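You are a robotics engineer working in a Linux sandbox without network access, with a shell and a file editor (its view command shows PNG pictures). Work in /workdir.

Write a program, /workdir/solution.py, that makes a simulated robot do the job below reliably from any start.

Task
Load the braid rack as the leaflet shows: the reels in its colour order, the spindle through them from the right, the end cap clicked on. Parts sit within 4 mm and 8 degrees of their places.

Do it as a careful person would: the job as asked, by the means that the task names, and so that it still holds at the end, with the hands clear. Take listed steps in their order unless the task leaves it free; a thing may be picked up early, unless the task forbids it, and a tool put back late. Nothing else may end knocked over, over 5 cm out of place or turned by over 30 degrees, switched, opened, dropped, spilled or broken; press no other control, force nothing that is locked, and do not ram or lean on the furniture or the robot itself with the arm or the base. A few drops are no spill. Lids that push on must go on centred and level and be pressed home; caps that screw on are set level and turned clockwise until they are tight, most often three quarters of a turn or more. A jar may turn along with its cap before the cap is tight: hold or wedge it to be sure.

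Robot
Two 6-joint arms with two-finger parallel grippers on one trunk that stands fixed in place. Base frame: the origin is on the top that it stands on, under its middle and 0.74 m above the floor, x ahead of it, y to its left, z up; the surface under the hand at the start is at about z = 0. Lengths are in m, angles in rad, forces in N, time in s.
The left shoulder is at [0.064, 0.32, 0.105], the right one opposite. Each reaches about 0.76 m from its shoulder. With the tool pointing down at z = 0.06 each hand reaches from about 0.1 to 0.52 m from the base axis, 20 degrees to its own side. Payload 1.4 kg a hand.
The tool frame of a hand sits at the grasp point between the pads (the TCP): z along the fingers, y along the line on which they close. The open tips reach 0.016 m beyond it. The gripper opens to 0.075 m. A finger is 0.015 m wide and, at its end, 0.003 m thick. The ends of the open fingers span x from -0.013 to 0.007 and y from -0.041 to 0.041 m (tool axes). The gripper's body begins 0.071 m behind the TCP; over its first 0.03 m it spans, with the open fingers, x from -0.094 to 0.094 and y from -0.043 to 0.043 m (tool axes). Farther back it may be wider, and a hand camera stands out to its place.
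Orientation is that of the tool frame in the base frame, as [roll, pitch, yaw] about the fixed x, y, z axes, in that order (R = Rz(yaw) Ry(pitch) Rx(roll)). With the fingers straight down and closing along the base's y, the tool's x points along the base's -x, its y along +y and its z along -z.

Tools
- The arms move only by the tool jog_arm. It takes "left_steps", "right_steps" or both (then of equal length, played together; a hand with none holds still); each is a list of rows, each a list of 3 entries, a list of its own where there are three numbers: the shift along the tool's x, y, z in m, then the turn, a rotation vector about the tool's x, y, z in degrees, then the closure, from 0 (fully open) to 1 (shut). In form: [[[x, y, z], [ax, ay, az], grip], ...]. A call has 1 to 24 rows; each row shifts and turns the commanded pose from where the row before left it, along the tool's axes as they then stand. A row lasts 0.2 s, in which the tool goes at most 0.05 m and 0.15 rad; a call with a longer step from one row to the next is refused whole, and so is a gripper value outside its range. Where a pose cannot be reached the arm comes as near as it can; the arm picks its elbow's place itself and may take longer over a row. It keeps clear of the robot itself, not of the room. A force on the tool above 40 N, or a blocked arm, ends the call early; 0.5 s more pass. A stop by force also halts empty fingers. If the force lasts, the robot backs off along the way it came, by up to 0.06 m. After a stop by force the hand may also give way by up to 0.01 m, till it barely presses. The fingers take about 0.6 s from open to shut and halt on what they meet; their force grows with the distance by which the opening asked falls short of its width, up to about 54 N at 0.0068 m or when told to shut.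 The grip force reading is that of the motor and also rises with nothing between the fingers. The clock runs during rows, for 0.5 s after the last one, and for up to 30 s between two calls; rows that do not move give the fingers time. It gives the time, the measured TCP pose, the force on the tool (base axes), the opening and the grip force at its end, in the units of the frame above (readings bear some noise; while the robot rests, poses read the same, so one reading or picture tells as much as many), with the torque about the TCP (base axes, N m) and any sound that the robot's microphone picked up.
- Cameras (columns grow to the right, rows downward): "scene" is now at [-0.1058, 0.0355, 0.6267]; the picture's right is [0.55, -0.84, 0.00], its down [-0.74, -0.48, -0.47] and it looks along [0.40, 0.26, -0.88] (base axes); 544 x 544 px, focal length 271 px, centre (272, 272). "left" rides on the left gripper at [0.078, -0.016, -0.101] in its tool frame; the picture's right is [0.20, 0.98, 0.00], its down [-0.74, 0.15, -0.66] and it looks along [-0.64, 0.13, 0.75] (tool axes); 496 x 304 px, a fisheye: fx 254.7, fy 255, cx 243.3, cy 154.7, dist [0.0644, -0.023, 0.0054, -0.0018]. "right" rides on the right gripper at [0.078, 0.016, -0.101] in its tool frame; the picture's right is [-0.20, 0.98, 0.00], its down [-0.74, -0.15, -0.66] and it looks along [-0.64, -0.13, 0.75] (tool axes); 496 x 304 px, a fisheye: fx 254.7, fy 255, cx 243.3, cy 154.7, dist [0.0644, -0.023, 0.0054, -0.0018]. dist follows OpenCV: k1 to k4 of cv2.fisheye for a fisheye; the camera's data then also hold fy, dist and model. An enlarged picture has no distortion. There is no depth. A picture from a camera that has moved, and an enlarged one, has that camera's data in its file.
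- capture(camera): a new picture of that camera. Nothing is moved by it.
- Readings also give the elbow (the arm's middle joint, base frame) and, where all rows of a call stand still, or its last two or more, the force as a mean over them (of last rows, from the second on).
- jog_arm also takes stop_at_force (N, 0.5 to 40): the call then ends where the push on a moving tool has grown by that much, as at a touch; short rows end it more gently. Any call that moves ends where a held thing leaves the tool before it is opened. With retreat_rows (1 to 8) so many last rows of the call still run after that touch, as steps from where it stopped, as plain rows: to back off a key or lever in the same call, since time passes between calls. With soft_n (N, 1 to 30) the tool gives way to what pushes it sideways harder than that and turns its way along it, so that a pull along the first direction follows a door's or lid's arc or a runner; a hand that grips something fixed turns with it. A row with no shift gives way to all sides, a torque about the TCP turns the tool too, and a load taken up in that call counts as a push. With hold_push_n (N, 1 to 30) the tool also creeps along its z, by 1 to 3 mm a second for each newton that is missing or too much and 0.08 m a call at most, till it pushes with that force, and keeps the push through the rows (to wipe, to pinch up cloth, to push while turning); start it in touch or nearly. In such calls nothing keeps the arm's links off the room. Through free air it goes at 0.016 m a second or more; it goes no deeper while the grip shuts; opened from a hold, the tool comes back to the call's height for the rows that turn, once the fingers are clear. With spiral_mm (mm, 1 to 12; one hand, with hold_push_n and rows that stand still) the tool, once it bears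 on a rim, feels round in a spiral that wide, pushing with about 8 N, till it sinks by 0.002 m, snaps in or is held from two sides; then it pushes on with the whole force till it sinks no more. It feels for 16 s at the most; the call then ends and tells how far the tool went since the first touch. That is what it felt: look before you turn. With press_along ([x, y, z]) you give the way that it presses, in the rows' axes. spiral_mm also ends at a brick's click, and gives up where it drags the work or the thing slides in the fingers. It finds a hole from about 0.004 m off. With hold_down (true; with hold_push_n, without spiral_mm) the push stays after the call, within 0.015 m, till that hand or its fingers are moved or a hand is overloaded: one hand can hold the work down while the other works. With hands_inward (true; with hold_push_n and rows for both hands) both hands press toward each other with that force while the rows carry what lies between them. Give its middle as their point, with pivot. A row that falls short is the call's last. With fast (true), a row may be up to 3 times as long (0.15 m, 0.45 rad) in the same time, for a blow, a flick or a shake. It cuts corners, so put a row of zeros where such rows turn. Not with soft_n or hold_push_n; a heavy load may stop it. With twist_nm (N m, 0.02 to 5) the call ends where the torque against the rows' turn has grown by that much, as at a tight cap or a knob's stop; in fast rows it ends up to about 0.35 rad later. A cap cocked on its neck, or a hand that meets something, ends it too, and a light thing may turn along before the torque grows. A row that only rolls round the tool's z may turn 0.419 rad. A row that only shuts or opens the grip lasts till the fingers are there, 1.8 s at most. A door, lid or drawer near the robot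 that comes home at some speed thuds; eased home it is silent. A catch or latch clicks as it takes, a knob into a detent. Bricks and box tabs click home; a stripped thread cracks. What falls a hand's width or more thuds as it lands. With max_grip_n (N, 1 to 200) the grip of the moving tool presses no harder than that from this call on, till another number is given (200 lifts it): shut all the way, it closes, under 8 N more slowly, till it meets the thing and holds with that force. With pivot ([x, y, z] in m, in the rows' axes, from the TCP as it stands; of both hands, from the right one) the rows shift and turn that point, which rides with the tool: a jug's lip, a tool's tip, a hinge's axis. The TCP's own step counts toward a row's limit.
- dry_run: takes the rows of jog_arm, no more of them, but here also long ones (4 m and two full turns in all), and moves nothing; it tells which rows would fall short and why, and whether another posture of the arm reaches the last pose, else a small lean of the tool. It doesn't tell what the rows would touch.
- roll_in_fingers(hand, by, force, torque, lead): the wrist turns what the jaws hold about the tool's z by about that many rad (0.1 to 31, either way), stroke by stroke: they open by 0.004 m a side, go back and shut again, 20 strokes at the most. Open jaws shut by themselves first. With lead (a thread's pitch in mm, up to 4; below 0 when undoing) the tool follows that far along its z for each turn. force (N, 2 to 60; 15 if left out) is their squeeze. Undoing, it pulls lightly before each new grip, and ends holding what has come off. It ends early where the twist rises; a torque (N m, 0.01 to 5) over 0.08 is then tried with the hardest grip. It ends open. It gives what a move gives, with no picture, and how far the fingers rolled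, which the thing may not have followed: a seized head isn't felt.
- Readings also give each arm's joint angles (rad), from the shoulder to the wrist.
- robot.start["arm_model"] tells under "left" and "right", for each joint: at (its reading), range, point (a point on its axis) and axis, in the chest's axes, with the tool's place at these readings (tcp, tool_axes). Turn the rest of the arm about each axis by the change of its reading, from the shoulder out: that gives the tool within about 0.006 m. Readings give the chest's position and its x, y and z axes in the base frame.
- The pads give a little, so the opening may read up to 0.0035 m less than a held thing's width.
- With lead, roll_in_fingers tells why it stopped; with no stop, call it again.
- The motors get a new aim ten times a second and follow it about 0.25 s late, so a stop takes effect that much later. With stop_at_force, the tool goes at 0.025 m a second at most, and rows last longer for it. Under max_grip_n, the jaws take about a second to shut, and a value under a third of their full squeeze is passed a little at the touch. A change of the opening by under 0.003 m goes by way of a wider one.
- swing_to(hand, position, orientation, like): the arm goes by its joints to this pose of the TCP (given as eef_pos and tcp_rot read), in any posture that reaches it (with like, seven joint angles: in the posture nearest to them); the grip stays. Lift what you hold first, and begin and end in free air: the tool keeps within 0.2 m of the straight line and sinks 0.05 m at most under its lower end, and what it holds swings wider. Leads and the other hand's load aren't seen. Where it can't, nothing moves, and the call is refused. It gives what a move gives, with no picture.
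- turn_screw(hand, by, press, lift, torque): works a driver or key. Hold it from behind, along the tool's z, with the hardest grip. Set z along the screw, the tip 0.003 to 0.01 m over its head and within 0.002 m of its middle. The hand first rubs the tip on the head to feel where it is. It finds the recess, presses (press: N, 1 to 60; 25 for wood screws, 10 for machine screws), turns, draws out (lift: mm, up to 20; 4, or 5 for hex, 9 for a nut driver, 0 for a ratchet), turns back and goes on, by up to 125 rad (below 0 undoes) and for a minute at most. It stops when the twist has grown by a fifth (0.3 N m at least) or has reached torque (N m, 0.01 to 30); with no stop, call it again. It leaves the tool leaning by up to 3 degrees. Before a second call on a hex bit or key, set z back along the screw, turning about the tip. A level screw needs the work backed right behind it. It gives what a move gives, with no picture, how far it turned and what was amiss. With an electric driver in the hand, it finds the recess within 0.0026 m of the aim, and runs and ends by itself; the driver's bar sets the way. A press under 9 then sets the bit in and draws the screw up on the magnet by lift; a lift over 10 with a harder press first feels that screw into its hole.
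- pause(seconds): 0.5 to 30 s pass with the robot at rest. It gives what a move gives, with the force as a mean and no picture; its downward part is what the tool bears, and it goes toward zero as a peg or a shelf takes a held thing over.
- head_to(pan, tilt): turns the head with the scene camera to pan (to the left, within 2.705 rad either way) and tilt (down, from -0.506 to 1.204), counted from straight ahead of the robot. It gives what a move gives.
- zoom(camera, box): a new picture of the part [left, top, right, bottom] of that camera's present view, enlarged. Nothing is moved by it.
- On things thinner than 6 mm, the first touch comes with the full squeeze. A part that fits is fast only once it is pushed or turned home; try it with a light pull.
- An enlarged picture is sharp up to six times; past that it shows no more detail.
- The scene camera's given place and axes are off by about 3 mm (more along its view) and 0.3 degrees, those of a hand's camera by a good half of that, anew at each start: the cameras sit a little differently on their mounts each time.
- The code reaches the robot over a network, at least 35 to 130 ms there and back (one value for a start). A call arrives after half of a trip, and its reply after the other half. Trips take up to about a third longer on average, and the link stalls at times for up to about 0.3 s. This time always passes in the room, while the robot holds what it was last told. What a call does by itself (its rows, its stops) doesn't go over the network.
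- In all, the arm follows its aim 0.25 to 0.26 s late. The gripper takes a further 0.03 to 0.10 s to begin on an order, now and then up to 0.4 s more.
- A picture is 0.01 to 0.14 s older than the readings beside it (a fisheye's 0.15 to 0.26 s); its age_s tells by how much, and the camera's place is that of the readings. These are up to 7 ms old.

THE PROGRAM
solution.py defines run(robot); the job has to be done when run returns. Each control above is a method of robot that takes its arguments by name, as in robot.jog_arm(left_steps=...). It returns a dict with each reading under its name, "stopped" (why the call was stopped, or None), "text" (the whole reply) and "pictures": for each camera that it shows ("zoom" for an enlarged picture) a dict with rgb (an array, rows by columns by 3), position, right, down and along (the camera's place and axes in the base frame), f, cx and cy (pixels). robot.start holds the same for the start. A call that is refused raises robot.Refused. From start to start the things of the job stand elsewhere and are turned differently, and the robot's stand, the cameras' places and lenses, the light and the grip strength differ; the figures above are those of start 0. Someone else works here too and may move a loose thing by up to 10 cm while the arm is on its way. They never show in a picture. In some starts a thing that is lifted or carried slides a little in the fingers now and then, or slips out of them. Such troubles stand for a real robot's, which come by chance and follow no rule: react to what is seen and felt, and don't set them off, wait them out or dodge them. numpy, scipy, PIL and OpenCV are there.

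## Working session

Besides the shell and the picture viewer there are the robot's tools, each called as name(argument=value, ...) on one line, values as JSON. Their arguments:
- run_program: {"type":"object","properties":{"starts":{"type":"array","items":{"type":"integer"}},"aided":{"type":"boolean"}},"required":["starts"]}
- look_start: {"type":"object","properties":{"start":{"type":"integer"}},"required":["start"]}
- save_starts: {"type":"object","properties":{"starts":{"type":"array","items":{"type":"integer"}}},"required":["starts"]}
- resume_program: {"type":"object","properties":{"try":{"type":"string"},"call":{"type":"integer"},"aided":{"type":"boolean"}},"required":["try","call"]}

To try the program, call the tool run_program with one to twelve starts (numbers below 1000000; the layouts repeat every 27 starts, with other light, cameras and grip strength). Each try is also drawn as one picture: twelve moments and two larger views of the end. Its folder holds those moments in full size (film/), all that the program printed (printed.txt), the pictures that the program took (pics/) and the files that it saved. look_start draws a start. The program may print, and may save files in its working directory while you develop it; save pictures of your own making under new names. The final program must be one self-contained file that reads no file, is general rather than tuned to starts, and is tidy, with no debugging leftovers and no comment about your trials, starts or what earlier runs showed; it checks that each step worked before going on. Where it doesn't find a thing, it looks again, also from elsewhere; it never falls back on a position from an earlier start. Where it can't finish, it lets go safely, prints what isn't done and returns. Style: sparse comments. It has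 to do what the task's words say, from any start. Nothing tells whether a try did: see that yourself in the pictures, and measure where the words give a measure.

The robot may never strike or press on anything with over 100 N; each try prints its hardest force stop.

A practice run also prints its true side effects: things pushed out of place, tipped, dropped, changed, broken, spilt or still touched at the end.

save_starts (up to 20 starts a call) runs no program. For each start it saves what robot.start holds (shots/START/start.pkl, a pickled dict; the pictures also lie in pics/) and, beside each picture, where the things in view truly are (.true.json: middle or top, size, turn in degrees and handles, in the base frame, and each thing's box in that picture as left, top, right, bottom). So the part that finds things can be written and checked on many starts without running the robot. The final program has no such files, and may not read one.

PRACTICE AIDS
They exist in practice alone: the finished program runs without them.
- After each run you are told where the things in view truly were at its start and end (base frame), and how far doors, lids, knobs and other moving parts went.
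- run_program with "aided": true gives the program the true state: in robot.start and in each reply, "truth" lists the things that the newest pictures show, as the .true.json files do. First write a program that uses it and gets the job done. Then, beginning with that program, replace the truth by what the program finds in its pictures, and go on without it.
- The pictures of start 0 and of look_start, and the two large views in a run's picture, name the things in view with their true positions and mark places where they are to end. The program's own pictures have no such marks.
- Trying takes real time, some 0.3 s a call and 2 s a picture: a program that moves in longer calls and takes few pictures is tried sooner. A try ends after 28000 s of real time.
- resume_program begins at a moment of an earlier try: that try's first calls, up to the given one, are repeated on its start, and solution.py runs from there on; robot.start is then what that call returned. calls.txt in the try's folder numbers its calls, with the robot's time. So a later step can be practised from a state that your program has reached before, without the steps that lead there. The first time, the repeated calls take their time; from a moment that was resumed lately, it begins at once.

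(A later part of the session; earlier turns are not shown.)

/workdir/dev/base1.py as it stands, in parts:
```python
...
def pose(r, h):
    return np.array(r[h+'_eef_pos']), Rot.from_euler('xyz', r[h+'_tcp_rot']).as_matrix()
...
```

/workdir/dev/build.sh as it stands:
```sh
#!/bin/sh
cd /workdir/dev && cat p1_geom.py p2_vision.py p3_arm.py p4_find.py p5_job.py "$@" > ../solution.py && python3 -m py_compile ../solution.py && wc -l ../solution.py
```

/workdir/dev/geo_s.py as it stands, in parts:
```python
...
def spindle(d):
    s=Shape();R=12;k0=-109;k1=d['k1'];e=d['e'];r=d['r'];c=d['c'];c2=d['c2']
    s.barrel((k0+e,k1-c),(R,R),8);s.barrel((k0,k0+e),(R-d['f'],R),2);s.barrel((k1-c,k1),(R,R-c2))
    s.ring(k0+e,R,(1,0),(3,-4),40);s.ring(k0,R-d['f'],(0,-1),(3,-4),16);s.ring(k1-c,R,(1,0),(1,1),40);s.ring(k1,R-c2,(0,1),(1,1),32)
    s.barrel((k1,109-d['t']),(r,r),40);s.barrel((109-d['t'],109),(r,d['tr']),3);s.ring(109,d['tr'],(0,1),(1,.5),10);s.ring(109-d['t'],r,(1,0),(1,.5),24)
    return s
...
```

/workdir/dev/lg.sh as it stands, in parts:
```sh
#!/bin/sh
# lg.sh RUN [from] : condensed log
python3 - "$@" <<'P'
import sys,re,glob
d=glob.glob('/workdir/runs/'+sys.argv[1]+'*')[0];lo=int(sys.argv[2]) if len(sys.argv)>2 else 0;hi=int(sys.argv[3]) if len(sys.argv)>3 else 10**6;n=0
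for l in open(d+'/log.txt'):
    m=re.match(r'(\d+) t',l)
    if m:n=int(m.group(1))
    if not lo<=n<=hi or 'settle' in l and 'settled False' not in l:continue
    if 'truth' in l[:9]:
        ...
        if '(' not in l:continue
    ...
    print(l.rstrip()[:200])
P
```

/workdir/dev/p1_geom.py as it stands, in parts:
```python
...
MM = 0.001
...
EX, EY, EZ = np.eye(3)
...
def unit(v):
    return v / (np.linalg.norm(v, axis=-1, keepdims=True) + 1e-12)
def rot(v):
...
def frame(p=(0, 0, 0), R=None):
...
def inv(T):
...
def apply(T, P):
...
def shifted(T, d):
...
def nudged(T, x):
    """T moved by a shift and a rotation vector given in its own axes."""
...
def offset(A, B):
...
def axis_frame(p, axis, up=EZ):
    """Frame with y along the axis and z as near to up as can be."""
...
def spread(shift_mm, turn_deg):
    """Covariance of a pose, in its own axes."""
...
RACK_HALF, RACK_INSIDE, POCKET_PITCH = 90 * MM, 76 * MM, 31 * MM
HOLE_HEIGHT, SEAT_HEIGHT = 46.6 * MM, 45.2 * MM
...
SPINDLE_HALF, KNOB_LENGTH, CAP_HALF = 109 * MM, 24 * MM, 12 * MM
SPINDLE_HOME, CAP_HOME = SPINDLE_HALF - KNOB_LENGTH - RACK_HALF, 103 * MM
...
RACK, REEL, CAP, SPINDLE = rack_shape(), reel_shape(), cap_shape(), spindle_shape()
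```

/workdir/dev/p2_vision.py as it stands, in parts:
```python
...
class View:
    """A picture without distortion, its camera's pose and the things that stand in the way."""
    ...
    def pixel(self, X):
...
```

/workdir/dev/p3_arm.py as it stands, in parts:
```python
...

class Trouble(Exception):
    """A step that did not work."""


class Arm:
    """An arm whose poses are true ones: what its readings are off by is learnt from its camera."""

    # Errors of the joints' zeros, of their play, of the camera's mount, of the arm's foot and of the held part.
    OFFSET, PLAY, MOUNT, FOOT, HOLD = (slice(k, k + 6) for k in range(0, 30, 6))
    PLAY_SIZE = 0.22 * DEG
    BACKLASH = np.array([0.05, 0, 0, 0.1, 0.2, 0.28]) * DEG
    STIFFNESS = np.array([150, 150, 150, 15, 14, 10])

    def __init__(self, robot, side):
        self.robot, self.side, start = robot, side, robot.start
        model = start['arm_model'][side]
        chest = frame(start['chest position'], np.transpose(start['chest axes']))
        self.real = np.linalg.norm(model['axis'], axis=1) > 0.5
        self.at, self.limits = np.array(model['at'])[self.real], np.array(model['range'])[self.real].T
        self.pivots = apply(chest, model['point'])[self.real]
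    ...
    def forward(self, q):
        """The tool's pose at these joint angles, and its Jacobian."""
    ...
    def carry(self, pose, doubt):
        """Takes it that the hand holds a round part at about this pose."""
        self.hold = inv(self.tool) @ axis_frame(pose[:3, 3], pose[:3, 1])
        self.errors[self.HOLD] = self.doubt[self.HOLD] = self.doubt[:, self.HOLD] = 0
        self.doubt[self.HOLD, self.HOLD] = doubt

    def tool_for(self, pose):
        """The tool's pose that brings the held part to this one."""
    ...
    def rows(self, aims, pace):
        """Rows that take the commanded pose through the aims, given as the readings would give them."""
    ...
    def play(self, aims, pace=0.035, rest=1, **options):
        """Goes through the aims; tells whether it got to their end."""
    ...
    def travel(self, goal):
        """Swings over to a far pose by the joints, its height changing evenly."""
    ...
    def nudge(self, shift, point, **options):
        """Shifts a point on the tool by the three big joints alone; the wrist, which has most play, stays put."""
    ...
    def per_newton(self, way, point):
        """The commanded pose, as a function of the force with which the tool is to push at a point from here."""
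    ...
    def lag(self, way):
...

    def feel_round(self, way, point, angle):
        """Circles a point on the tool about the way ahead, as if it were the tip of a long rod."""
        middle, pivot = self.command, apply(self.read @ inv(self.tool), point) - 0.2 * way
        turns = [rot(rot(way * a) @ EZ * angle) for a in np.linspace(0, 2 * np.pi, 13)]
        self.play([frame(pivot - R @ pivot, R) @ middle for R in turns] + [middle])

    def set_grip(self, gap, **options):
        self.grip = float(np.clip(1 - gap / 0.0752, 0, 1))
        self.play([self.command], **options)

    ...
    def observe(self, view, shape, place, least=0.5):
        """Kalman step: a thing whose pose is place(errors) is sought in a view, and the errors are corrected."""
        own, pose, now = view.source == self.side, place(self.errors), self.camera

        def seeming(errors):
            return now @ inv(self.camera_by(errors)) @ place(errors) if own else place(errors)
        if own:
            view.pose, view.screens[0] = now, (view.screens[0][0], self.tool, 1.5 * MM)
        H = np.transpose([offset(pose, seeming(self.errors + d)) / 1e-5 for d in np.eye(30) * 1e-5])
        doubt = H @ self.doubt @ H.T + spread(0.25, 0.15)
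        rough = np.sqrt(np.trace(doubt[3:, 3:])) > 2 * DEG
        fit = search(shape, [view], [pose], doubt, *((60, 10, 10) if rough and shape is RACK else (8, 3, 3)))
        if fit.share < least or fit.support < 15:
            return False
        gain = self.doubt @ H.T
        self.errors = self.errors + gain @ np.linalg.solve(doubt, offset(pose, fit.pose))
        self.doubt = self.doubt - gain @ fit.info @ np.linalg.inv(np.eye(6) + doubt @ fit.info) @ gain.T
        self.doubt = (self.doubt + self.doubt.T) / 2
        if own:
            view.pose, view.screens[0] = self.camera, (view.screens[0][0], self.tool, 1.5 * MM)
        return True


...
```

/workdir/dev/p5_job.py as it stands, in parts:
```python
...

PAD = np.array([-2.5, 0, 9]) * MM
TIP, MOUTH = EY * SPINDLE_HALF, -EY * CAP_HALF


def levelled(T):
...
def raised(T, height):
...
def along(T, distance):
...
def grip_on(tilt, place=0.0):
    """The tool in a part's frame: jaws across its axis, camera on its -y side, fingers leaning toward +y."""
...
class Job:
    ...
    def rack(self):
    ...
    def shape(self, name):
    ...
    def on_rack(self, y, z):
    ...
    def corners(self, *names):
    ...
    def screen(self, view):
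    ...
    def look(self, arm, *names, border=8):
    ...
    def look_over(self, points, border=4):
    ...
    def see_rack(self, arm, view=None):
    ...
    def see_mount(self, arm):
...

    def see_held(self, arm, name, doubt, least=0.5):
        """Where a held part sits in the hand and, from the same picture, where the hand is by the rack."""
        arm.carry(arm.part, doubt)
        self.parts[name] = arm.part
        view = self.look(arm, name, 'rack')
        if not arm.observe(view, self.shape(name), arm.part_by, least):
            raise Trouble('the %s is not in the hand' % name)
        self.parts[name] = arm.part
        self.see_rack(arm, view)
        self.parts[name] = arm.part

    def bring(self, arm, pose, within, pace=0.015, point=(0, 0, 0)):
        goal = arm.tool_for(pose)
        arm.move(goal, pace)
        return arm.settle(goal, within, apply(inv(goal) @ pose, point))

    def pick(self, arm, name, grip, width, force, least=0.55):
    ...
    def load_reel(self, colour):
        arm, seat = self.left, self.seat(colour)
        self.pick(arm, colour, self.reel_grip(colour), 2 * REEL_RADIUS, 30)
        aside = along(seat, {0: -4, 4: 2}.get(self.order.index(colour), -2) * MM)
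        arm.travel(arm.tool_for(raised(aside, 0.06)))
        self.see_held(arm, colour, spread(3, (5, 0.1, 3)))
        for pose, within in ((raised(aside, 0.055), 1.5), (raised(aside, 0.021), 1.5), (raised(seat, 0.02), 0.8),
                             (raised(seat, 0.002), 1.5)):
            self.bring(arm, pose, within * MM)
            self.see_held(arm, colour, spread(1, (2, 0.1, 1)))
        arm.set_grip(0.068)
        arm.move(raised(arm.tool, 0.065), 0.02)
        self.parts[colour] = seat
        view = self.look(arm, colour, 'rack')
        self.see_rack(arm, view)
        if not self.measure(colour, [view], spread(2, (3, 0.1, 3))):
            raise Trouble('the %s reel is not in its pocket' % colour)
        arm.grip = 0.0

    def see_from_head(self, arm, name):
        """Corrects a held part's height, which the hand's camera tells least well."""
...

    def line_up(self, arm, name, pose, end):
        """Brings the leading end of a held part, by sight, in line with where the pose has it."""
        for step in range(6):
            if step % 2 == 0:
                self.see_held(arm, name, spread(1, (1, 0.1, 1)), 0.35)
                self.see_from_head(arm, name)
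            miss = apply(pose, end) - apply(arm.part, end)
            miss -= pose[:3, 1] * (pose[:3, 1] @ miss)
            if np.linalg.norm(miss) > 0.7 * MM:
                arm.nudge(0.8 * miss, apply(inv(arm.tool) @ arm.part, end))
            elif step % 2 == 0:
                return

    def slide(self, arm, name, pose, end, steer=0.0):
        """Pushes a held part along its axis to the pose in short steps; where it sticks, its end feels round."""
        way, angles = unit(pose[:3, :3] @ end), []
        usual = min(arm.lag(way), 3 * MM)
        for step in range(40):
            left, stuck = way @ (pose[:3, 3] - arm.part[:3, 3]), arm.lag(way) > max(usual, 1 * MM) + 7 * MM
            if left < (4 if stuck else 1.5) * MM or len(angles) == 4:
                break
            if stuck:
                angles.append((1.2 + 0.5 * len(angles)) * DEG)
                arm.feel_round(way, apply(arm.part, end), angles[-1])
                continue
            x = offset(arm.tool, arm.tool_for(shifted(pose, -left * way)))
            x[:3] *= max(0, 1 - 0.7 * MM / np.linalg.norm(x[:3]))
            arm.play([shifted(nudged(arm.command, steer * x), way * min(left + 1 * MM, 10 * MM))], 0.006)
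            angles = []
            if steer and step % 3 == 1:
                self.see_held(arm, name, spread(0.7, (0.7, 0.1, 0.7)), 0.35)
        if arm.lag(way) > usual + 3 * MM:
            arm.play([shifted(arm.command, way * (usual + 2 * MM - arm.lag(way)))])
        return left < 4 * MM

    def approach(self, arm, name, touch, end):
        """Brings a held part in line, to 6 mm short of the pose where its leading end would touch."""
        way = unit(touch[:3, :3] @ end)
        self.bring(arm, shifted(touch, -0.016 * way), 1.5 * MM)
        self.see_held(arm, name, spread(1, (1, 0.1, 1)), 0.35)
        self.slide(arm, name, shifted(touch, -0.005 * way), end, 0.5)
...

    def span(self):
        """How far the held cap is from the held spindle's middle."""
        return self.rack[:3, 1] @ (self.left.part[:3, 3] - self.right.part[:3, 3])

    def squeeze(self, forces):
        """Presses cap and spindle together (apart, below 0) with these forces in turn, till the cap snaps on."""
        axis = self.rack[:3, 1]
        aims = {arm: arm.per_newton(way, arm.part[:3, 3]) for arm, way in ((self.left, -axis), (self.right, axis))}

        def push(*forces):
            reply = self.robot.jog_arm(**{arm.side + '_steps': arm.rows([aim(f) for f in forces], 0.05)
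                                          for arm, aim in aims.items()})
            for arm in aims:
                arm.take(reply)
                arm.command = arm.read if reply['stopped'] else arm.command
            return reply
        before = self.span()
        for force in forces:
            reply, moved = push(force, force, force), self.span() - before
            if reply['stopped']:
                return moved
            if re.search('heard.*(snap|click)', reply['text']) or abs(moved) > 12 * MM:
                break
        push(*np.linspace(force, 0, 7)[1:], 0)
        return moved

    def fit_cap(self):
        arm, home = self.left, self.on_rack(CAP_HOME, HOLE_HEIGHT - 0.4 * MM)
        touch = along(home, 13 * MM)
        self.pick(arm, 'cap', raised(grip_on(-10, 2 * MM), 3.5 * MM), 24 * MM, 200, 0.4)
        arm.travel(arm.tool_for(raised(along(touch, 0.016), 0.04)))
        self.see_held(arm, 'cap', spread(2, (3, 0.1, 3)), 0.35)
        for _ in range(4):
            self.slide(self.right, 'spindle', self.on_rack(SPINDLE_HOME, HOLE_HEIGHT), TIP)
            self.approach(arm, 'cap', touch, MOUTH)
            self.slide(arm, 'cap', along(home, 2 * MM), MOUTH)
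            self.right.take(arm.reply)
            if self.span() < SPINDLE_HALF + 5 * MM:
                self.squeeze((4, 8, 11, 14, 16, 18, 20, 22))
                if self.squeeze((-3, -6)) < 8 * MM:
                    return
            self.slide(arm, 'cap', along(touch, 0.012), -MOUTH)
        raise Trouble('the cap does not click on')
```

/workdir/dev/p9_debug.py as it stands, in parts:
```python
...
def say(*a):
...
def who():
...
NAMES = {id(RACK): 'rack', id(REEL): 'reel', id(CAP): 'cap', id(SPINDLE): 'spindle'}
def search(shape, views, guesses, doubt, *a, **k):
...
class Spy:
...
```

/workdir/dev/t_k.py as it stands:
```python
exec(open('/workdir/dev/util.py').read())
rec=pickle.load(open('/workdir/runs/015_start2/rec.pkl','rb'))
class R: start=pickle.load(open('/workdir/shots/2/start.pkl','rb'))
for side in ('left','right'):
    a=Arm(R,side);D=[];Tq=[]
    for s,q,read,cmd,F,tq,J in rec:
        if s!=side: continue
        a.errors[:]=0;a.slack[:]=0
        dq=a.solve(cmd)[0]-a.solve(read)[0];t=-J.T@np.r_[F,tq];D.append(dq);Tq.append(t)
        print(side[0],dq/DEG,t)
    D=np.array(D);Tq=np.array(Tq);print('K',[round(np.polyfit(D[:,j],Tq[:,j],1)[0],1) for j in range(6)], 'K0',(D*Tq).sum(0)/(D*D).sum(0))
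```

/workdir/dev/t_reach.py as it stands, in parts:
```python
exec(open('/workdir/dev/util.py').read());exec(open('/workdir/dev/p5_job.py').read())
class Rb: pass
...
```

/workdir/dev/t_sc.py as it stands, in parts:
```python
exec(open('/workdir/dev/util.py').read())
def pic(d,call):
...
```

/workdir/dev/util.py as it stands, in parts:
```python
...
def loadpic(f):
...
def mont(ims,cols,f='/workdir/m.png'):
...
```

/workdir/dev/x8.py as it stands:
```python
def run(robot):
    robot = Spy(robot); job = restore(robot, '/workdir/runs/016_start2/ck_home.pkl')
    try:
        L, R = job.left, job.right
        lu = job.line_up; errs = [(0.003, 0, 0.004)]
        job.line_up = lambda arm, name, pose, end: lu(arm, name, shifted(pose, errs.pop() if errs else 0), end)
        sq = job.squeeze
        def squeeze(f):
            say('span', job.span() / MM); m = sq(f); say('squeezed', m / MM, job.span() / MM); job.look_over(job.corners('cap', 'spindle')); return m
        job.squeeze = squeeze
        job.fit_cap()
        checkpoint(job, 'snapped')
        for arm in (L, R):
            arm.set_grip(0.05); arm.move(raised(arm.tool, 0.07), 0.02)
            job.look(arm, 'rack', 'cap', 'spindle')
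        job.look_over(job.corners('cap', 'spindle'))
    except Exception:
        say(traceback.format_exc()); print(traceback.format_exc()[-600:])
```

```bash
cd /workdir; python3 - <<'E'
import re
p='dev/p3_arm.py';s=open(p).read()
a=s.index("    def feel_round(");b=s.index("    def set_grip(");s=s[:a]+s[b:]
s=s.replace('''        """Takes it that the hand holds a round part at about this pose."""
        self.hold = inv(self.tool) @ axis_frame(pose[:3, 3], pose[:3, 1])
        self.errors[self.HOLD] = self.doubt[self.HOLD] = self.doubt[:, self.HOLD] = 0
        self.doubt[self.HOLD, self.HOLD] = doubt
''','''        """Takes it that the hand holds a round part at about this pose; the doubt is that at the pads."""
        self.hold = inv(self.tool) @ axis_frame(pose[:3, 3], pose[:3, 1])
        lever = np.eye(6)
        lever[:3, 3:] = np.cross(np.eye(3), apply(inv(self.hold), PAD))
        self.errors[self.HOLD] = self.doubt[self.HOLD] = self.doubt[:, self.HOLD] = 0
        self.doubt[self.HOLD, self.HOLD] = lever @ doubt @ lever.T
''')
s=s.replace("*((60, 10, 10) if rough and shape is RACK else (8, 3, 3))","*((60, 10, 10) if rough else (8, 3, 3))")
s=s.replace("class Trouble(","PAD = np.array([-2.5, 0, 9]) * MM\n\n\nclass Trouble(")
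open(p,'w').write(s)
p='dev/p5_job.py';s=open(p).read()
s=s.replace("PAD = np.array([-2.5, 0, 9]) * MM\n","")
s=s.replace("TIP, MOUTH = EY * SPINDLE_HALF, -EY * CAP_HALF\n","""TIP, MOUTH = EY * SPINDLE_HALF, -EY * CAP_HALF
AIMS = np.array([(0, 0, 0), (0, 0, 0), (0, 0, 2), (0, 0, -2), (2, 0, 0), (-2, 0, 0)]) * MM
""")
a=s.index("    def see_held(");b=s.index("    def bring(")
s=s[:a]+'''    def see_held(self, arm, name, fresh=False):
        """Where a held part sits in the hand and, from the same picture, where the hand is by the rack."""
        self.parts[name] = arm.part
        view = self.look(arm, name, 'rack')
        for doubt, least in ((spread(1, (1, 0.1, 1)), 0.6), (spread((2, 4, 4), (8, 0.1, 2)), 0.45))[fresh:]:
            arm.carry(arm.part, doubt)
            if arm.observe(view, self.shape(name), arm.part_by, least):
                self.parts[name] = arm.part
                self.see_rack(arm, view)
                self.parts[name] = arm.part
                return
        raise Trouble('the %s is not in the hand' % name)

'''+s[b:]
s=s.replace("self.see_held(arm, colour, spread(3, (5, 0.1, 3)))","self.see_held(arm, colour, True)").replace("self.see_held(arm, colour, spread(1, (2, 0.1, 1)))","self.see_held(arm, colour)")
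a=s.index("    def line_up(");b=s.index("    def span(")
s=s[:a]+'''    def line_up(self, arm, name, pose, end):
        """Brings the leading end of a held part, by sight, in line with where the pose has it."""
        for step in range(6):
            if step % 2 == 0:
                self.see_held(arm, name)
                self.see_from_head(arm, name)
            miss = apply(pose, end) - apply(arm.part, end)
            miss -= pose[:3, 1] * (pose[:3, 1] @ miss)
            if np.linalg.norm(miss) > 0.9 * MM:
                arm.nudge(0.8 * miss, apply(inv(arm.tool) @ arm.part, end))
            elif step % 2 == 0:
                return

    def slide(self, arm, name, pose, end, steer=0.5):
        """Pushes a held part, that end first, along its axis in short steps; tells whether it got to the pose."""
        way = unit(pose[:3, :3] @ end)
        usual = np.clip(arm.lag(way), 1 * MM, 3 * MM)
        for step in range(40):
            left = way @ (pose[:3, 3] - arm.part[:3, 3])
            if left < 1.5 * MM or arm.lag(way) > usual + 7 * MM:
                break
            x = offset(arm.tool, arm.tool_for(shifted(pose, -left * way)))
            x[:3] *= max(0, 1 - 0.7 * MM / np.linalg.norm(x[:3]))
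            stride = min(left + 1 * MM, (10 if steer else 6) * MM)
            arm.play([shifted(nudged(arm.command, steer * x), way * stride)], 0.006)
            if steer and step % 3 == 1:
                self.see_held(arm, name)
        if arm.lag(way) > usual + 3 * MM:
            arm.play([shifted(arm.command, way * (usual + 2 * MM - arm.lag(way)))])
        return left < 4 * MM

    def approach(self, arm, name, touch, end):
        """Brings a held part in line, 5 mm short of the pose at which its leading end would touch."""
        way = unit(touch[:3, :3] @ end)
        self.bring(arm, shifted(touch, -0.016 * way), 1.5 * MM)
        self.see_held(arm, name)
        self.slide(arm, name, shifted(touch, -0.005 * way), end)
        self.line_up(arm, name, touch, end)

    def thread_spindle(self):
        arm, home = self.right, self.on_rack(SPINDLE_HOME, HOLE_HEIGHT)
        entry = along(home, KNOB_LENGTH - 2 * SPINDLE_HALF)
        self.pick(arm, 'spindle', grip_on(28, 10 * MM - SPINDLE_HALF), 24 * MM, 200, 0.3)
        arm.travel(arm.tool_for(raised(along(entry, -0.02), 0.04)))
        self.see_held(arm, 'spindle', True)
        for aim in AIMS:
            self.approach(arm, 'spindle', entry @ frame(aim), TIP)
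            if self.slide(arm, 'spindle', along(entry, 0.01), TIP, 0):
                break
        else:
            raise Trouble('the spindle does not enter the rack')
        hole = self.on_rack(-RACK_INSIDE, HOLE_HEIGHT)
        for aim in AIMS[1:]:
            lean = hole @ frame(R=rot(np.cross(EY, aim) / RACK_INSIDE / 1.5)) @ inv(hole)
            if self.slide(arm, 'spindle', lean @ along(home, -0.018), TIP) and self.slide(arm, 'spindle', home, TIP):
                return
            self.slide(arm, 'spindle', along(arm.part, -0.02), -TIP, 0)
        raise Trouble('the spindle does not go through')

'''+s[b:]
a=s.index("    def squeeze(")
s=s[:a]+'''    def squeeze(self, forces):
        """Presses cap and spindle together (apart, below 0) with these forces in turn, then eases off.

        Tells whether the cap was heard to snap on and how far it moved from the spindle."""
        axis = self.rack[:3, 1]
        aims = {arm: arm.per_newton(way, arm.part[:3, 3]) for arm, way in ((self.left, -axis), (self.right, axis))}

        def push(*forces):
            reply = self.robot.jog_arm(**{arm.side + '_steps': arm.rows([aim(f) for f in forces], 0.05)
                                          for arm, aim in aims.items()})
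            for arm in aims:
                arm.take(reply)
                arm.command = arm.read if reply['stopped'] else arm.command
            return bool(re.search('heard.*(snap|click)', reply['text'])), reply['stopped']
        before = self.span()
        for force in forces:
            snapped, stopped = push(force, force, force)
            moved = self.span() - before
            if snapped or stopped or abs(moved) > 15 * MM:
                break
        return (not stopped and push(*np.linspace(force, 0, 7)[1:], 0)[0]) or snapped, moved

    def fit_cap(self):
        arm, home = self.left, self.on_rack(CAP_HOME, HOLE_HEIGHT - 0.4 * MM)
        touch = along(home, 13 * MM)
        self.pick(arm, 'cap', raised(grip_on(-10, 2 * MM), 3.5 * MM), 24 * MM, 200, 0.4)
        arm.travel(arm.tool_for(raised(along(touch, 0.016), 0.04)))
        self.see_held(arm, 'cap', True)
        for aim in AIMS:
            self.slide(self.right, 'spindle', self.on_rack(SPINDLE_HOME, HOLE_HEIGHT), TIP, 0)
            self.approach(arm, 'cap', touch @ frame(aim), MOUTH)
            self.slide(arm, 'cap', along(home, 2 * MM), MOUTH, 0)
            self.right.take(arm.reply)
            if self.span() < SPINDLE_HALF + 5 * MM and self.squeeze((4, 8, 11, 14, 16, 18, 20, 22))[0]:
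                if self.squeeze((-3, -5))[1] < 9 * MM:
                    return
            if not self.slide(arm, 'cap', along(touch, 0.008), -MOUTH, 0):
                break
        raise Trouble('the cap was not heard to click on')
'''
open(p,'w').write(s)
p='dev/x8.py';s=open(p).read()
s=s.replace("say('squeezed', m / MM,","say('squeezed', m,").replace("        job.fit_cap()\n","""        rec = []; tk = Arm.take
        def take(a, r):
            tk(a, r)
            if 'push' in who(): rec.append((a.side, a.q, a.read, a.command, a.force, r[a.side + '_ft_torque'], a.forward(a.q)[1])); pickle.dump(rec, open('rec.pkl', 'wb'))
        Arm.take = take
        job.fit_cap()
""")
open(p,'w').write(s)
E
python3 -c "
import numpy as np
r=np.array([1.,2,3]);w=np.array([.3,-.2,.5]);print(np.cross(np.eye(3),r)@w,np.cross(r,w))"
dev/build.sh p9_debug.py x8.py
```

```text
[ 1.6  0.4 -0.8] [ 1.6  0.4 -0.8]
997 ../solution.py
```

resume_program(try="016_start2", call=220, aided=true)

```text
start 2: the program ran to its end; ended at 404 s after 66 calls; force stops 0; side effects: none; picture: runs/018_start2/film.png
truly, at the start (base frame, m): braid reel middle [0.289, 0.475, 0.041], turned 145.0 degrees; braid reel middle [0.289, 0.64, 0.041], turned 145.0 degrees; braid reel middle [0.289, 0.42, 0.041], turned 145.0 degrees; braid reel middle [0.289, 0.585, 0.041], turned 145.0 degrees; braid reel middle [0.289, 0.53, 0.041], turned 145.0 degrees; steel spindle middle [0.154, 0.025, 0.037], turned -83.0 degrees; end cap middle [0.154, 0.45, 0.033], turned 90.0 degrees; fabric bolt middle [0.414, -0.31, 0.02], turned -89.0 degrees; fabric bolt middle [0.414, 0.81, 0.02], turned -91.0 degrees; braid board middle [0.239, 0.25, 0.02], turned -90.0 degrees; braid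 rack middle [0.259, 0.25, 0.046], turned -90.0 degrees
truly, at the end (base frame, m): braid reel middle [0.259, 0.313, 0.057], turned -180.0 degrees; braid reel middle [0.259, 0.282, 0.057], turned 0.0 degrees; braid reel middle [0.259, 0.251, 0.057], turned 0.0 degrees; braid reel middle [0.259, 0.22, 0.057], turned 0.0 degrees; braid reel middle [0.259, 0.189, 0.057], turned 0.0 degrees; steel spindle middle [0.259, 0.245, 0.057], turned -1.0 degrees; end cap middle [0.26, 0.354, 0.057], turned 0.0 degrees; braid rack middle [0.259, 0.251, 0.046], turned -90.0 degrees; braid board middle [0.239, 0.25, 0.02], turned -90.0 degrees; braid leaflet middle [0.535, 0.301, 0.133], turned -92.0 degrees
```

```bash
cd /workdir; dev/lg.sh 018 245 | grep -v "fit[0-9]* rack" | cut -c1-170; sed -i 's/015_start2/018_start2/' dev/t_k.py; python3 dev/t_k.py
```

```text
245 t358.5 l nudge<line_up<<lambda><approach tcp[262.9 370.8 75.3] lag[4.7 -2.9 -0.8][-0.8 -1.1 0. ] F[-1. -0.5 -1.4] gap 23.0
 truth 246 ('end cap', (0.262, 0.37, 0.062), 0, 91)
  fit013 cap call246 share 0.67 sup 58 chi 0 d[-0.1 0.3 0.1 0.1 0. -0.1] at [262.6 370.4 62.1] ax[-0.1 1.2]
  fit016 cap call247 share 0.69 sup 42 chi 0 d[0.2 -0.2 0.5 -0.2 -0. -0. ] at [262.2 369.9 62.3] ax[-0.1 0.8]
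248 t362.7 l slide<fit_cap tcp[263.1 365.7 75.7] lag[3.6 -4.5 -1.4][-1. -1. 0.6] F[0.6 2.3 0. ] gap 23.0
249 t363.8 l slide<fit_cap tcp[264.3 363.5 75.4] lag[2.8 -9.1 -0.9][-2. -0.8 0.5] F[-0.3 4.4 0.2] gap 23.0
250 t364.8 l slide<fit_cap tcp[264.8 362.2 74.2] lag[2. -13.7 0.1][-3.4 -0.5 0.7] F[-0.3 6.1 2.7] gap 23.0
251 t365.8 l slide<fit_cap tcp[265.3 365.4 73.8] lag[2. -7.2 0.1][-2.1 -0.6 -0.6] F[-0.7 -0.3 -1. ] gap 23.0
252 t366.8 l slide<fit_cap tcp[265.9 367.7 74.9] lag[1.8 -3.5 -0.9][-1.2 -0.5 -0.7] F[-1.2 -1.2 -0.5] gap 23.0
253 t367.8 l slide<fit_cap tcp[265.3 372.6 75.8] lag[2.5 -2.4 -1.8][-1. -0.5 -0.6] F[-1.8 -1.6 -0.7] gap 23.0
254 t368.8 l slide<fit_cap tcp[265.9 375.4 75.7] lag[1.9 -2.4 -1.7][-1. -0.5 -0.6] F[-1.1 -0.8 -0.7] gap 23.0
255 t369.8 l move<bring<approach<fit_cap tcp[259.3 383.6 73.4] lag[0.4 -1.5 -2.3][-0.6 0.3 -0.7] F[-0.5 -0.5 0. ] gap 23.0
 truth 257 ('end cap', (0.257, 0.381, 0.059), 0, 91) ('steel spindle', (0.259, 0.243, 0.057), 0, 90)
  fit017 cap call257 share 0.68 sup 58 chi 0 d[-0.1 0. -0.2 0.1 -0. -0.1] at [257.9 382.2 59. ] ax[0. 0.]
258 t373.4 l slide<approach<fit_cap tcp[255.6 373.4 70. ] lag[2.9 -1.6 -1.4][-0.1 -0.5 0.3] F[1.2 1.8 0. ] gap 23.0
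259 t374.4 l slide<approach<fit_cap tcp[255.6 370.4 70.8] lag[4.4 -1.2 -1.7][-0.2 -0.7 0.4] F[-0.5 -0.4 -0.7] gap 23.0
 truth 260 ('end cap', (0.256, 0.369, 0.058), 0, 91)
  fit019 cap call260 share 0.65 sup 56 chi 0 d[-0. 0.1 -0.1 0. -0. -0.1] at [255.1 369.8 57.8] ax[-0.9 -0. ]
 truth 261 ('steel spindle', (0.259, 0.244, 0.057), 0, 90)
  fit021 cap call261 share 0.68 sup 58 chi 0 d[0.1 0. -0.1 0.1 -0. 0.1] at [255.4 370.2 57.8] ax[-0.7 0.1]
  fit024 cap call262 share 0.61 sup 37 chi 1 d[0.3 -0.5 0.8 -0.2 -0. -0. ] at [255.7 369.8 58.6] ax[-0.7 -0.1]
263 t380.0 l nudge<line_up<<lambda><approach tcp[258.2 370.3 70.9] lag[4.9 -0.8 -2.1][-0.4 -0.5 0.2] F[-1. -0.9 -1.1] gap 23.0
264 t381.1 l nudge<line_up<<lambda><approach tcp[259.3 370.5 70.2] lag[4.9 -1. -1.7][-0.4 -0.6 0.1] F[-1.1 -0.5 -0.8] gap 23.0
 truth 265 ('end cap', (0.259, 0.369, 0.058), 0, 91)
  fit025 cap call265 share 0.64 sup 55 chi 0 d[-0.1 0.2 -0.4 0.1 0. 0. ] at [258.8 369.7 57.5] ax[-1.2 -0. ]
  fit028 cap call266 share 0.58 sup 34 chi 1 d[0.3 -0.4 0.7 -0.2 -0. -0. ] at [259. 369.5 58. ] ax[-1.1 -0.2]
267 t385.1 l slide<fit_cap tcp[260. 366. 69.9] lag[3.9 -2.2 -1.8][-0.3 -0.7 0.3] F[1.5 0.8 -0.3] gap 23.0
268 t386.2 l slide<fit_cap tcp[260.1 361.1 70.4] lag[3.7 -4.2 -1.9][-1. -0.5 0.4] F[0.3 2. -0.5] gap 23.0
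269 t387.2 l slide<fit_cap tcp[260.2 355.2 69.6] lag[3.4 -4.1 -1.1][-1. -0.6 0.4] F[0.9 0.6 -0.2] gap 23.0
270 t388.2 l slide<fit_cap tcp[260.1 355.4 69.6] lag[3.6 -3.6 -1.1][-1. -0.7 0.2] F[0.3 0.6 -0.8] gap 23.0
span 110.22791742939589
271 both l [256.3 360.6 65.5] [179.9 -10. -91. ] F[1.3 5.1 -0.5] r [260.8 135.7 66.8] [176.9 27.5 -92.9] F[0.3 -2.8 0.5]
272 both l [255.8 360. 65.7] [179.7 -10.2 -91.1] F[0. 9.2 -0.1] r [260.5 137.4 68.3] [177. 27.6 -92.8] F[-1.8 -11.3 -1.9]
  !! 273 None ['heard: snap']
273 both l [255.9 358.4 65.7] [179.7 -10.1 -90.7] F[-0.6 12.7 1.8] r [259.8 138.3 69. ] [177. 27.7 -92.9] F[0.6 -13.3 -1.5]
274 both l [256.4 362.4 65.5] [179.9 -9.7 -90.2] F[-0.8 -2. -1.1] r [262.2 135. 66.1] [177.2 27.4 -93. ] F[-0.7 -0.5 -1. ]
squeezed (True, np.float64(-0.007134323513471291)) 109.23452585795529
 truth 275 ('end cap', (0.26, 0.353, 0.057), 0, 90) ('steel spindle', (0.259, 0.245, 0.057), 0, 90)
span 109.23452585795529
276 both l [257.3 364.1 66.3] [-179.9 -9.4 -90.3] F[1.8 -2.6 -1.6] r [264.3 134. 65.6] [177.2 27.4 -93.2] F[-0.6 0. 1.4]
277 both l [257.5 365.2 66.4] [-179.9 -9.4 -90.2] F[-1.8 -7.6 -1.4] r [264.8 132.7 65. ] [177.1 27.3 -93.4] F[0.4 5.1 5.5]
278 both l [256.9 362. 66.6] [179.9 -9.9 -90.2] F[-0.9 -0.9 0.1] r [261.2 135.7 66.3] [176.8 27.6 -93.1] F[0.3 0.5 0.2]
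squeezed (False, np.float64(0.004680741395892307)) 109.59375274479277
 truth 279 ('braid rack', (0.259, 0.251, 0.046), -90.0, 0) ('end cap', (0.26, 0.354, 0.058), 0, 90) ('steel spindle', (0.259, 0.245, 0.058), 0, 90)
##### checkpoint snapped call 279
280 t399.7 l set_grip tcp[260.5 355.3 70.1] lag[3.8 -2.3 -1.9][-0.5 -0.7 -0.5] F[-1. -1.8 -0.4] gap 49.8
281 t401.3 l move tcp[260.6 355.7 141.3] lag[0. -1. -1.1][-0.3 -0. -0.3] F[-0.1 0.2 -0.6] gap 49.8
283 t402.6 r set_grip tcp[258.6 138.8 64.6] lag[1. -0.1 -0.5][-0. -0.1 -0.1] F[-1.4 -2.2 -1.1] gap 50.0
284 t404.3 r move tcp[258.8 141.2 136.8] lag[-0.8 -2. -2. ][-0.7 0.3 -0.2] F[-1.2 -3.4 0.1] gap 50.0
 truth 285 ('end cap', (0.26, 0.354, 0.057), 0, 90)
l [ 0.56  0.46  0.24  1.31 -3.08  0.42] [ 0.91  0.07  1.1   0.93 -0.63 -0.05]
l [ 0.83  0.34  0.63  3.1  -5.38  0.56] [ 1.76  0.21  1.56  1.2  -1.25  0.05]
l [ 0.75  0.72  0.54  4.75 -7.13 -0.14] [ 2.56  0.61  2.36  1.45 -1.68 -0.01]
l [ 0.53  0.61 -0.1  -0.6  -1.01 -0.18] [-0.35 -0.17 -0.66 -0.27 -0.07  0.04]
l [ 0.39  0.55  0.01 -2.13  0.56 -0.02] [-0.6  -0.28 -0.3   0.09  0.28 -0.12]
l [ 0.44  0.4   0.02 -3.19  1.7   0.05] [-1.4  -0.38 -1.93 -1.18  0.57  0.09]
l [ 0.5   0.51  0.19 -0.91 -0.81 -0.18] [-0.05 -0.05 -0.38 -0.31  0.02 -0.03]
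K [np.float64(455.5), np.float64(59.5), np.float64(260.3), np.float64(17.8), np.float64(14.8), np.float64(1.7)] K0 [ 66.34   3.24 179.27  18.21  13.32   1.3 ]
r [ 0.14  0.07 -0.36 -3.59 -1.    0.26] [ 0.66  0.07 -0.51 -0.59 -0.23  0.04]
r [ 0.3  -0.13 -0.19 -7.08 -2.28  0.17] [ 1.5  -1.31 -3.41 -2.71 -0.57 -0.09]
r [ 0.39 -0.18 -0.32 -9.56 -3.28 -0.02] [ 3.02 -1.03 -3.33 -2.72 -0.99 -0.05]
r [-0.11  0.21 -0.27 -0.02 -0.18  0.17] [-0.16 -0.64 -0.66 -0.39 -0.06 -0.06]
r [-0.07  0.18  0.02  2.43  0.71  0.21] [-0.34  0.86  0.6   0.25  0.2   0.07]
r [-0.07  0.34 -0.12  4.17  1.38  0.2 ] [-0.94  2.66  2.88  1.39  0.4   0.07]
r [-0.09  0.16 -0.18 -0.05  0.27  0.09] [ 0.06  0.15  0.24  0.18 -0.01 -0.01]
K [np.float64(351.2), np.float64(334.5), np.float64(484.3), np.float64(17.0), np.float64(16.1), np.float64(21.0)] K0 [362.61 275.67 253.62  17.32  16.15   3.68]
```

```bash
cd /workdir; sed -i 's/STIFFNESS = np.array(\[150, 150, 150, 15, 14, 10\])/STIFFNESS = np.array([250, 250, 250, 17.5, 15, 10])/' dev/p3_arm.py
python3 - <<'E'
exec(open('/workdir/dev/util.py').read())
ims=[]
for s in range(29):
    p=loadpic(f'/workdir/shots/{s}/pics/000_scene.png');v=View(p)
    c=v.pixel(np.array([.28,.28,.04])).astype(int);w=int(v.f*.62);im=np.pad(p['rgb'],((200,200),(200,200),(0,0)))[c[1]+200-w*3//4:c[1]+200+w*3//4,c[0]+200-w:c[0]+200+w]
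    im=cv2.resize(im,(360,270),interpolation=cv2.INTER_CUBIC);cv2.putText(im,str(s),(2,262),0,.6,(255,255,0),2);ims.append(im)
mont(ims[:25],5)
E
```

```text
(no output)
```

View /workdir/m.png

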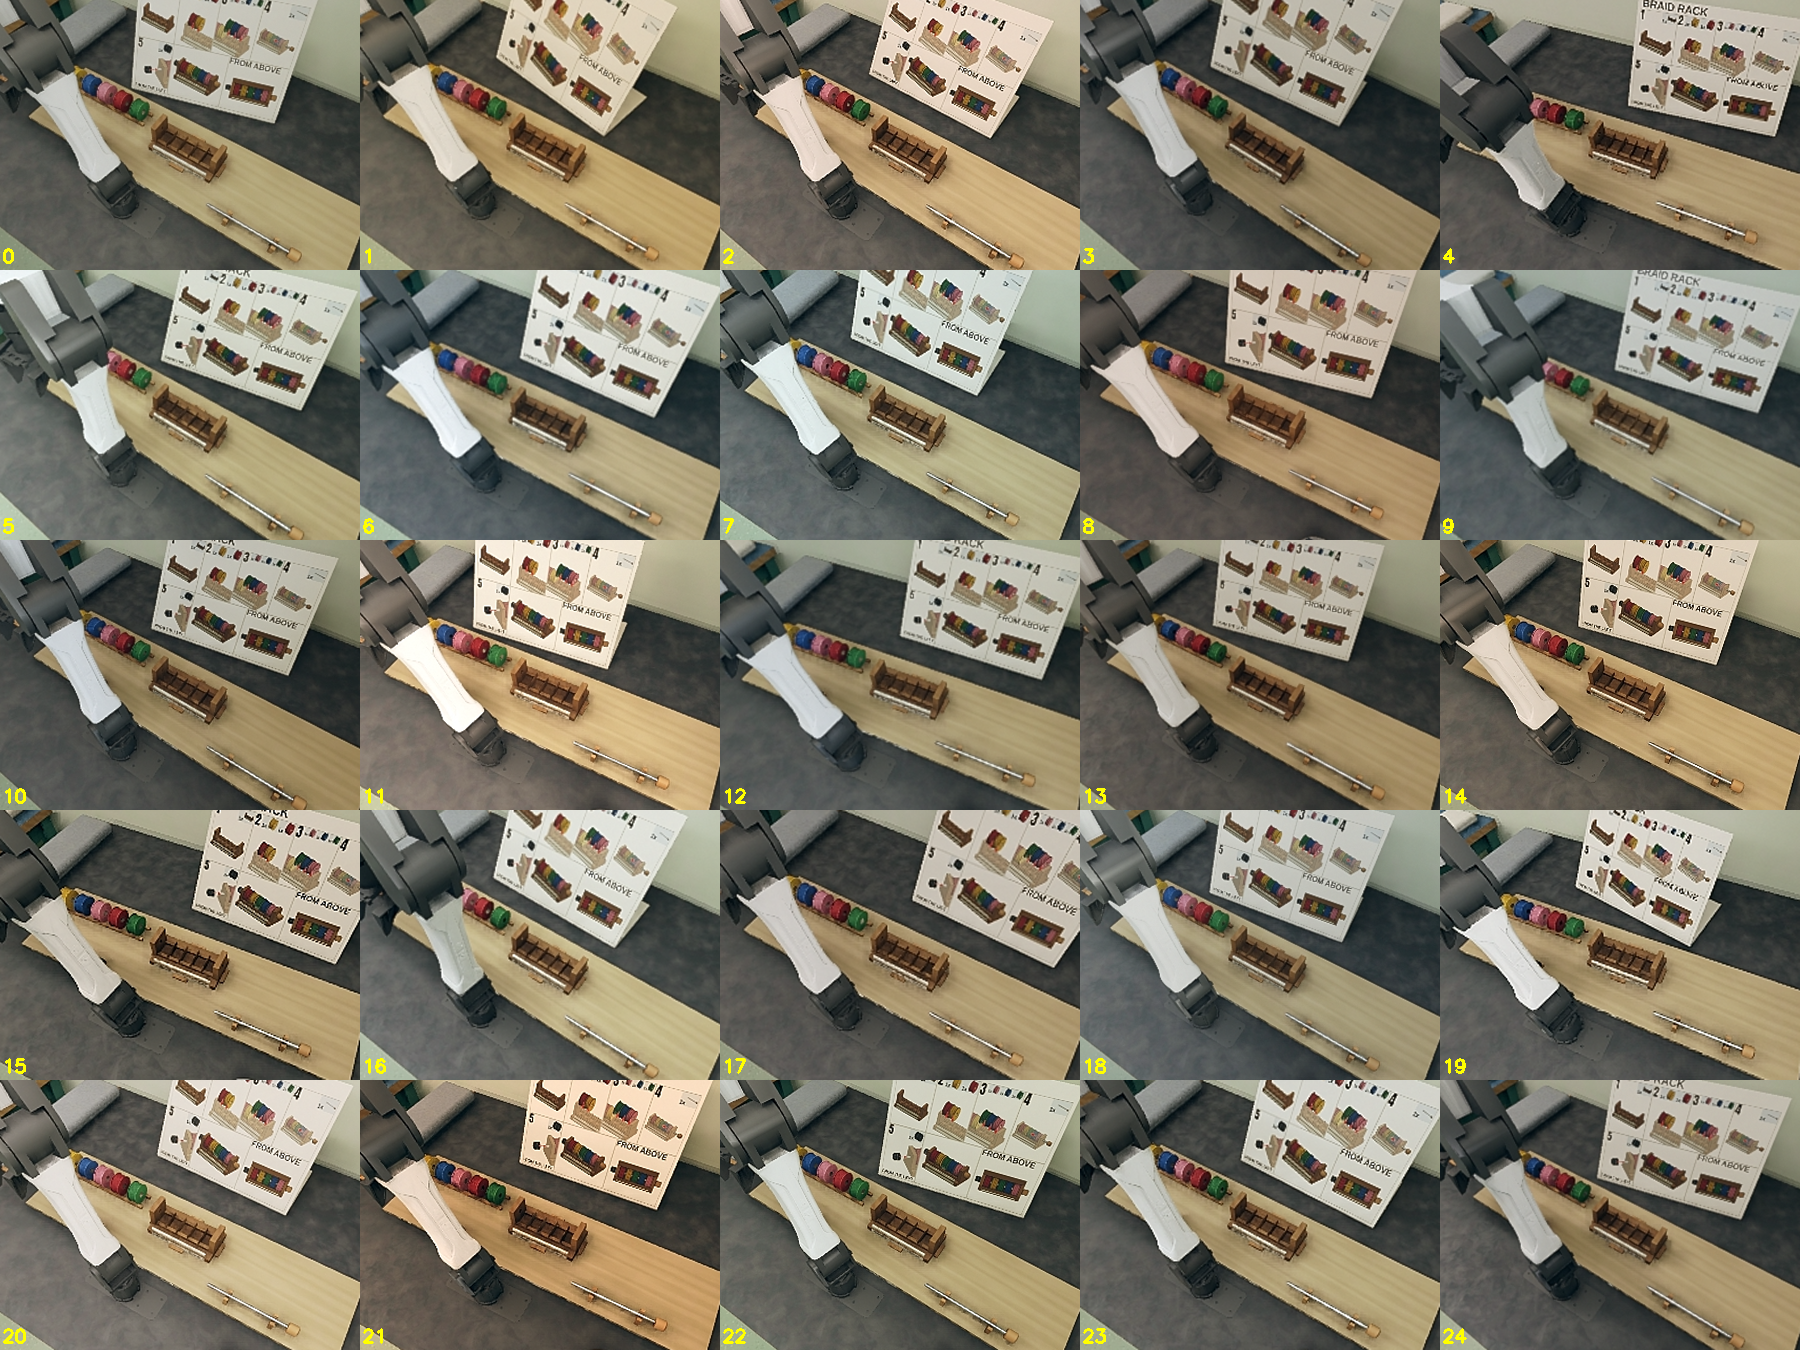

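```bash
cd /workdir; cat > dev/x9.py <<'E'
def run(robot):
    robot = Spy(robot); job = Job(robot); out = {}
    job.parts = dict(rack=frame((.259, .25, .012)))
    def keep(k, v): out[k] = dict(pic={**{n: getattr(v, n) for n in ('source', 'f', 'centre', 'pose', 'rgb', 'size')}}, screens=[(NAMES.get(id(s), getattr(s, 'gap', None)), T, m) for s, T, m in v.screens]); pickle.dump(out, open('views.pkl', 'wb')); return v
    box = lambda xs, ys, zs: np.array(list(itertools.product(xs, ys, zs)))
    try:
        keep('start', job.scene)
        v = keep('rack', job.look_over(job.corners('rack'), 10))
        job.parts['rack'] = search(RACK, [v], [job.rack], spread((6, 6, 4), (.2, .2, 2))).pose; out['rackT'] = job.rack
        keep('leaf', job.look_over(box((.46, .62), (0, .5), (0, .2))))
        keep('right', job.look_over(box((.05, .42), (-.22, .2), (0,))))
        arm = job.left
        for y, z, tilt in ((-0.03, 0.115, 0), (0.03, 0.115, 20)):
            arm.travel(job.on_rack(y, z) @ grip_on(tilt))
            job.see_rack(arm)
            if tilt == 0: job.see_mount(arm)
        for y in (.16, .30):
            arm.travel(job.on_rack(y, 0.115) @ grip_on(-10))
            for k, x in enumerate((-.1, .1)):
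                keep(f'look{y}_{k}', job.screen(arm.look(apply(job.on_rack(y, 0), box((x - .15, x + .15), (-.1, .3), (0,))))))
    except Exception:
        say(traceback.format_exc()); print(traceback.format_exc()[-600:])
E
dev/build.sh p9_debug.py x9.py
```

```text
996 ../solution.py
```

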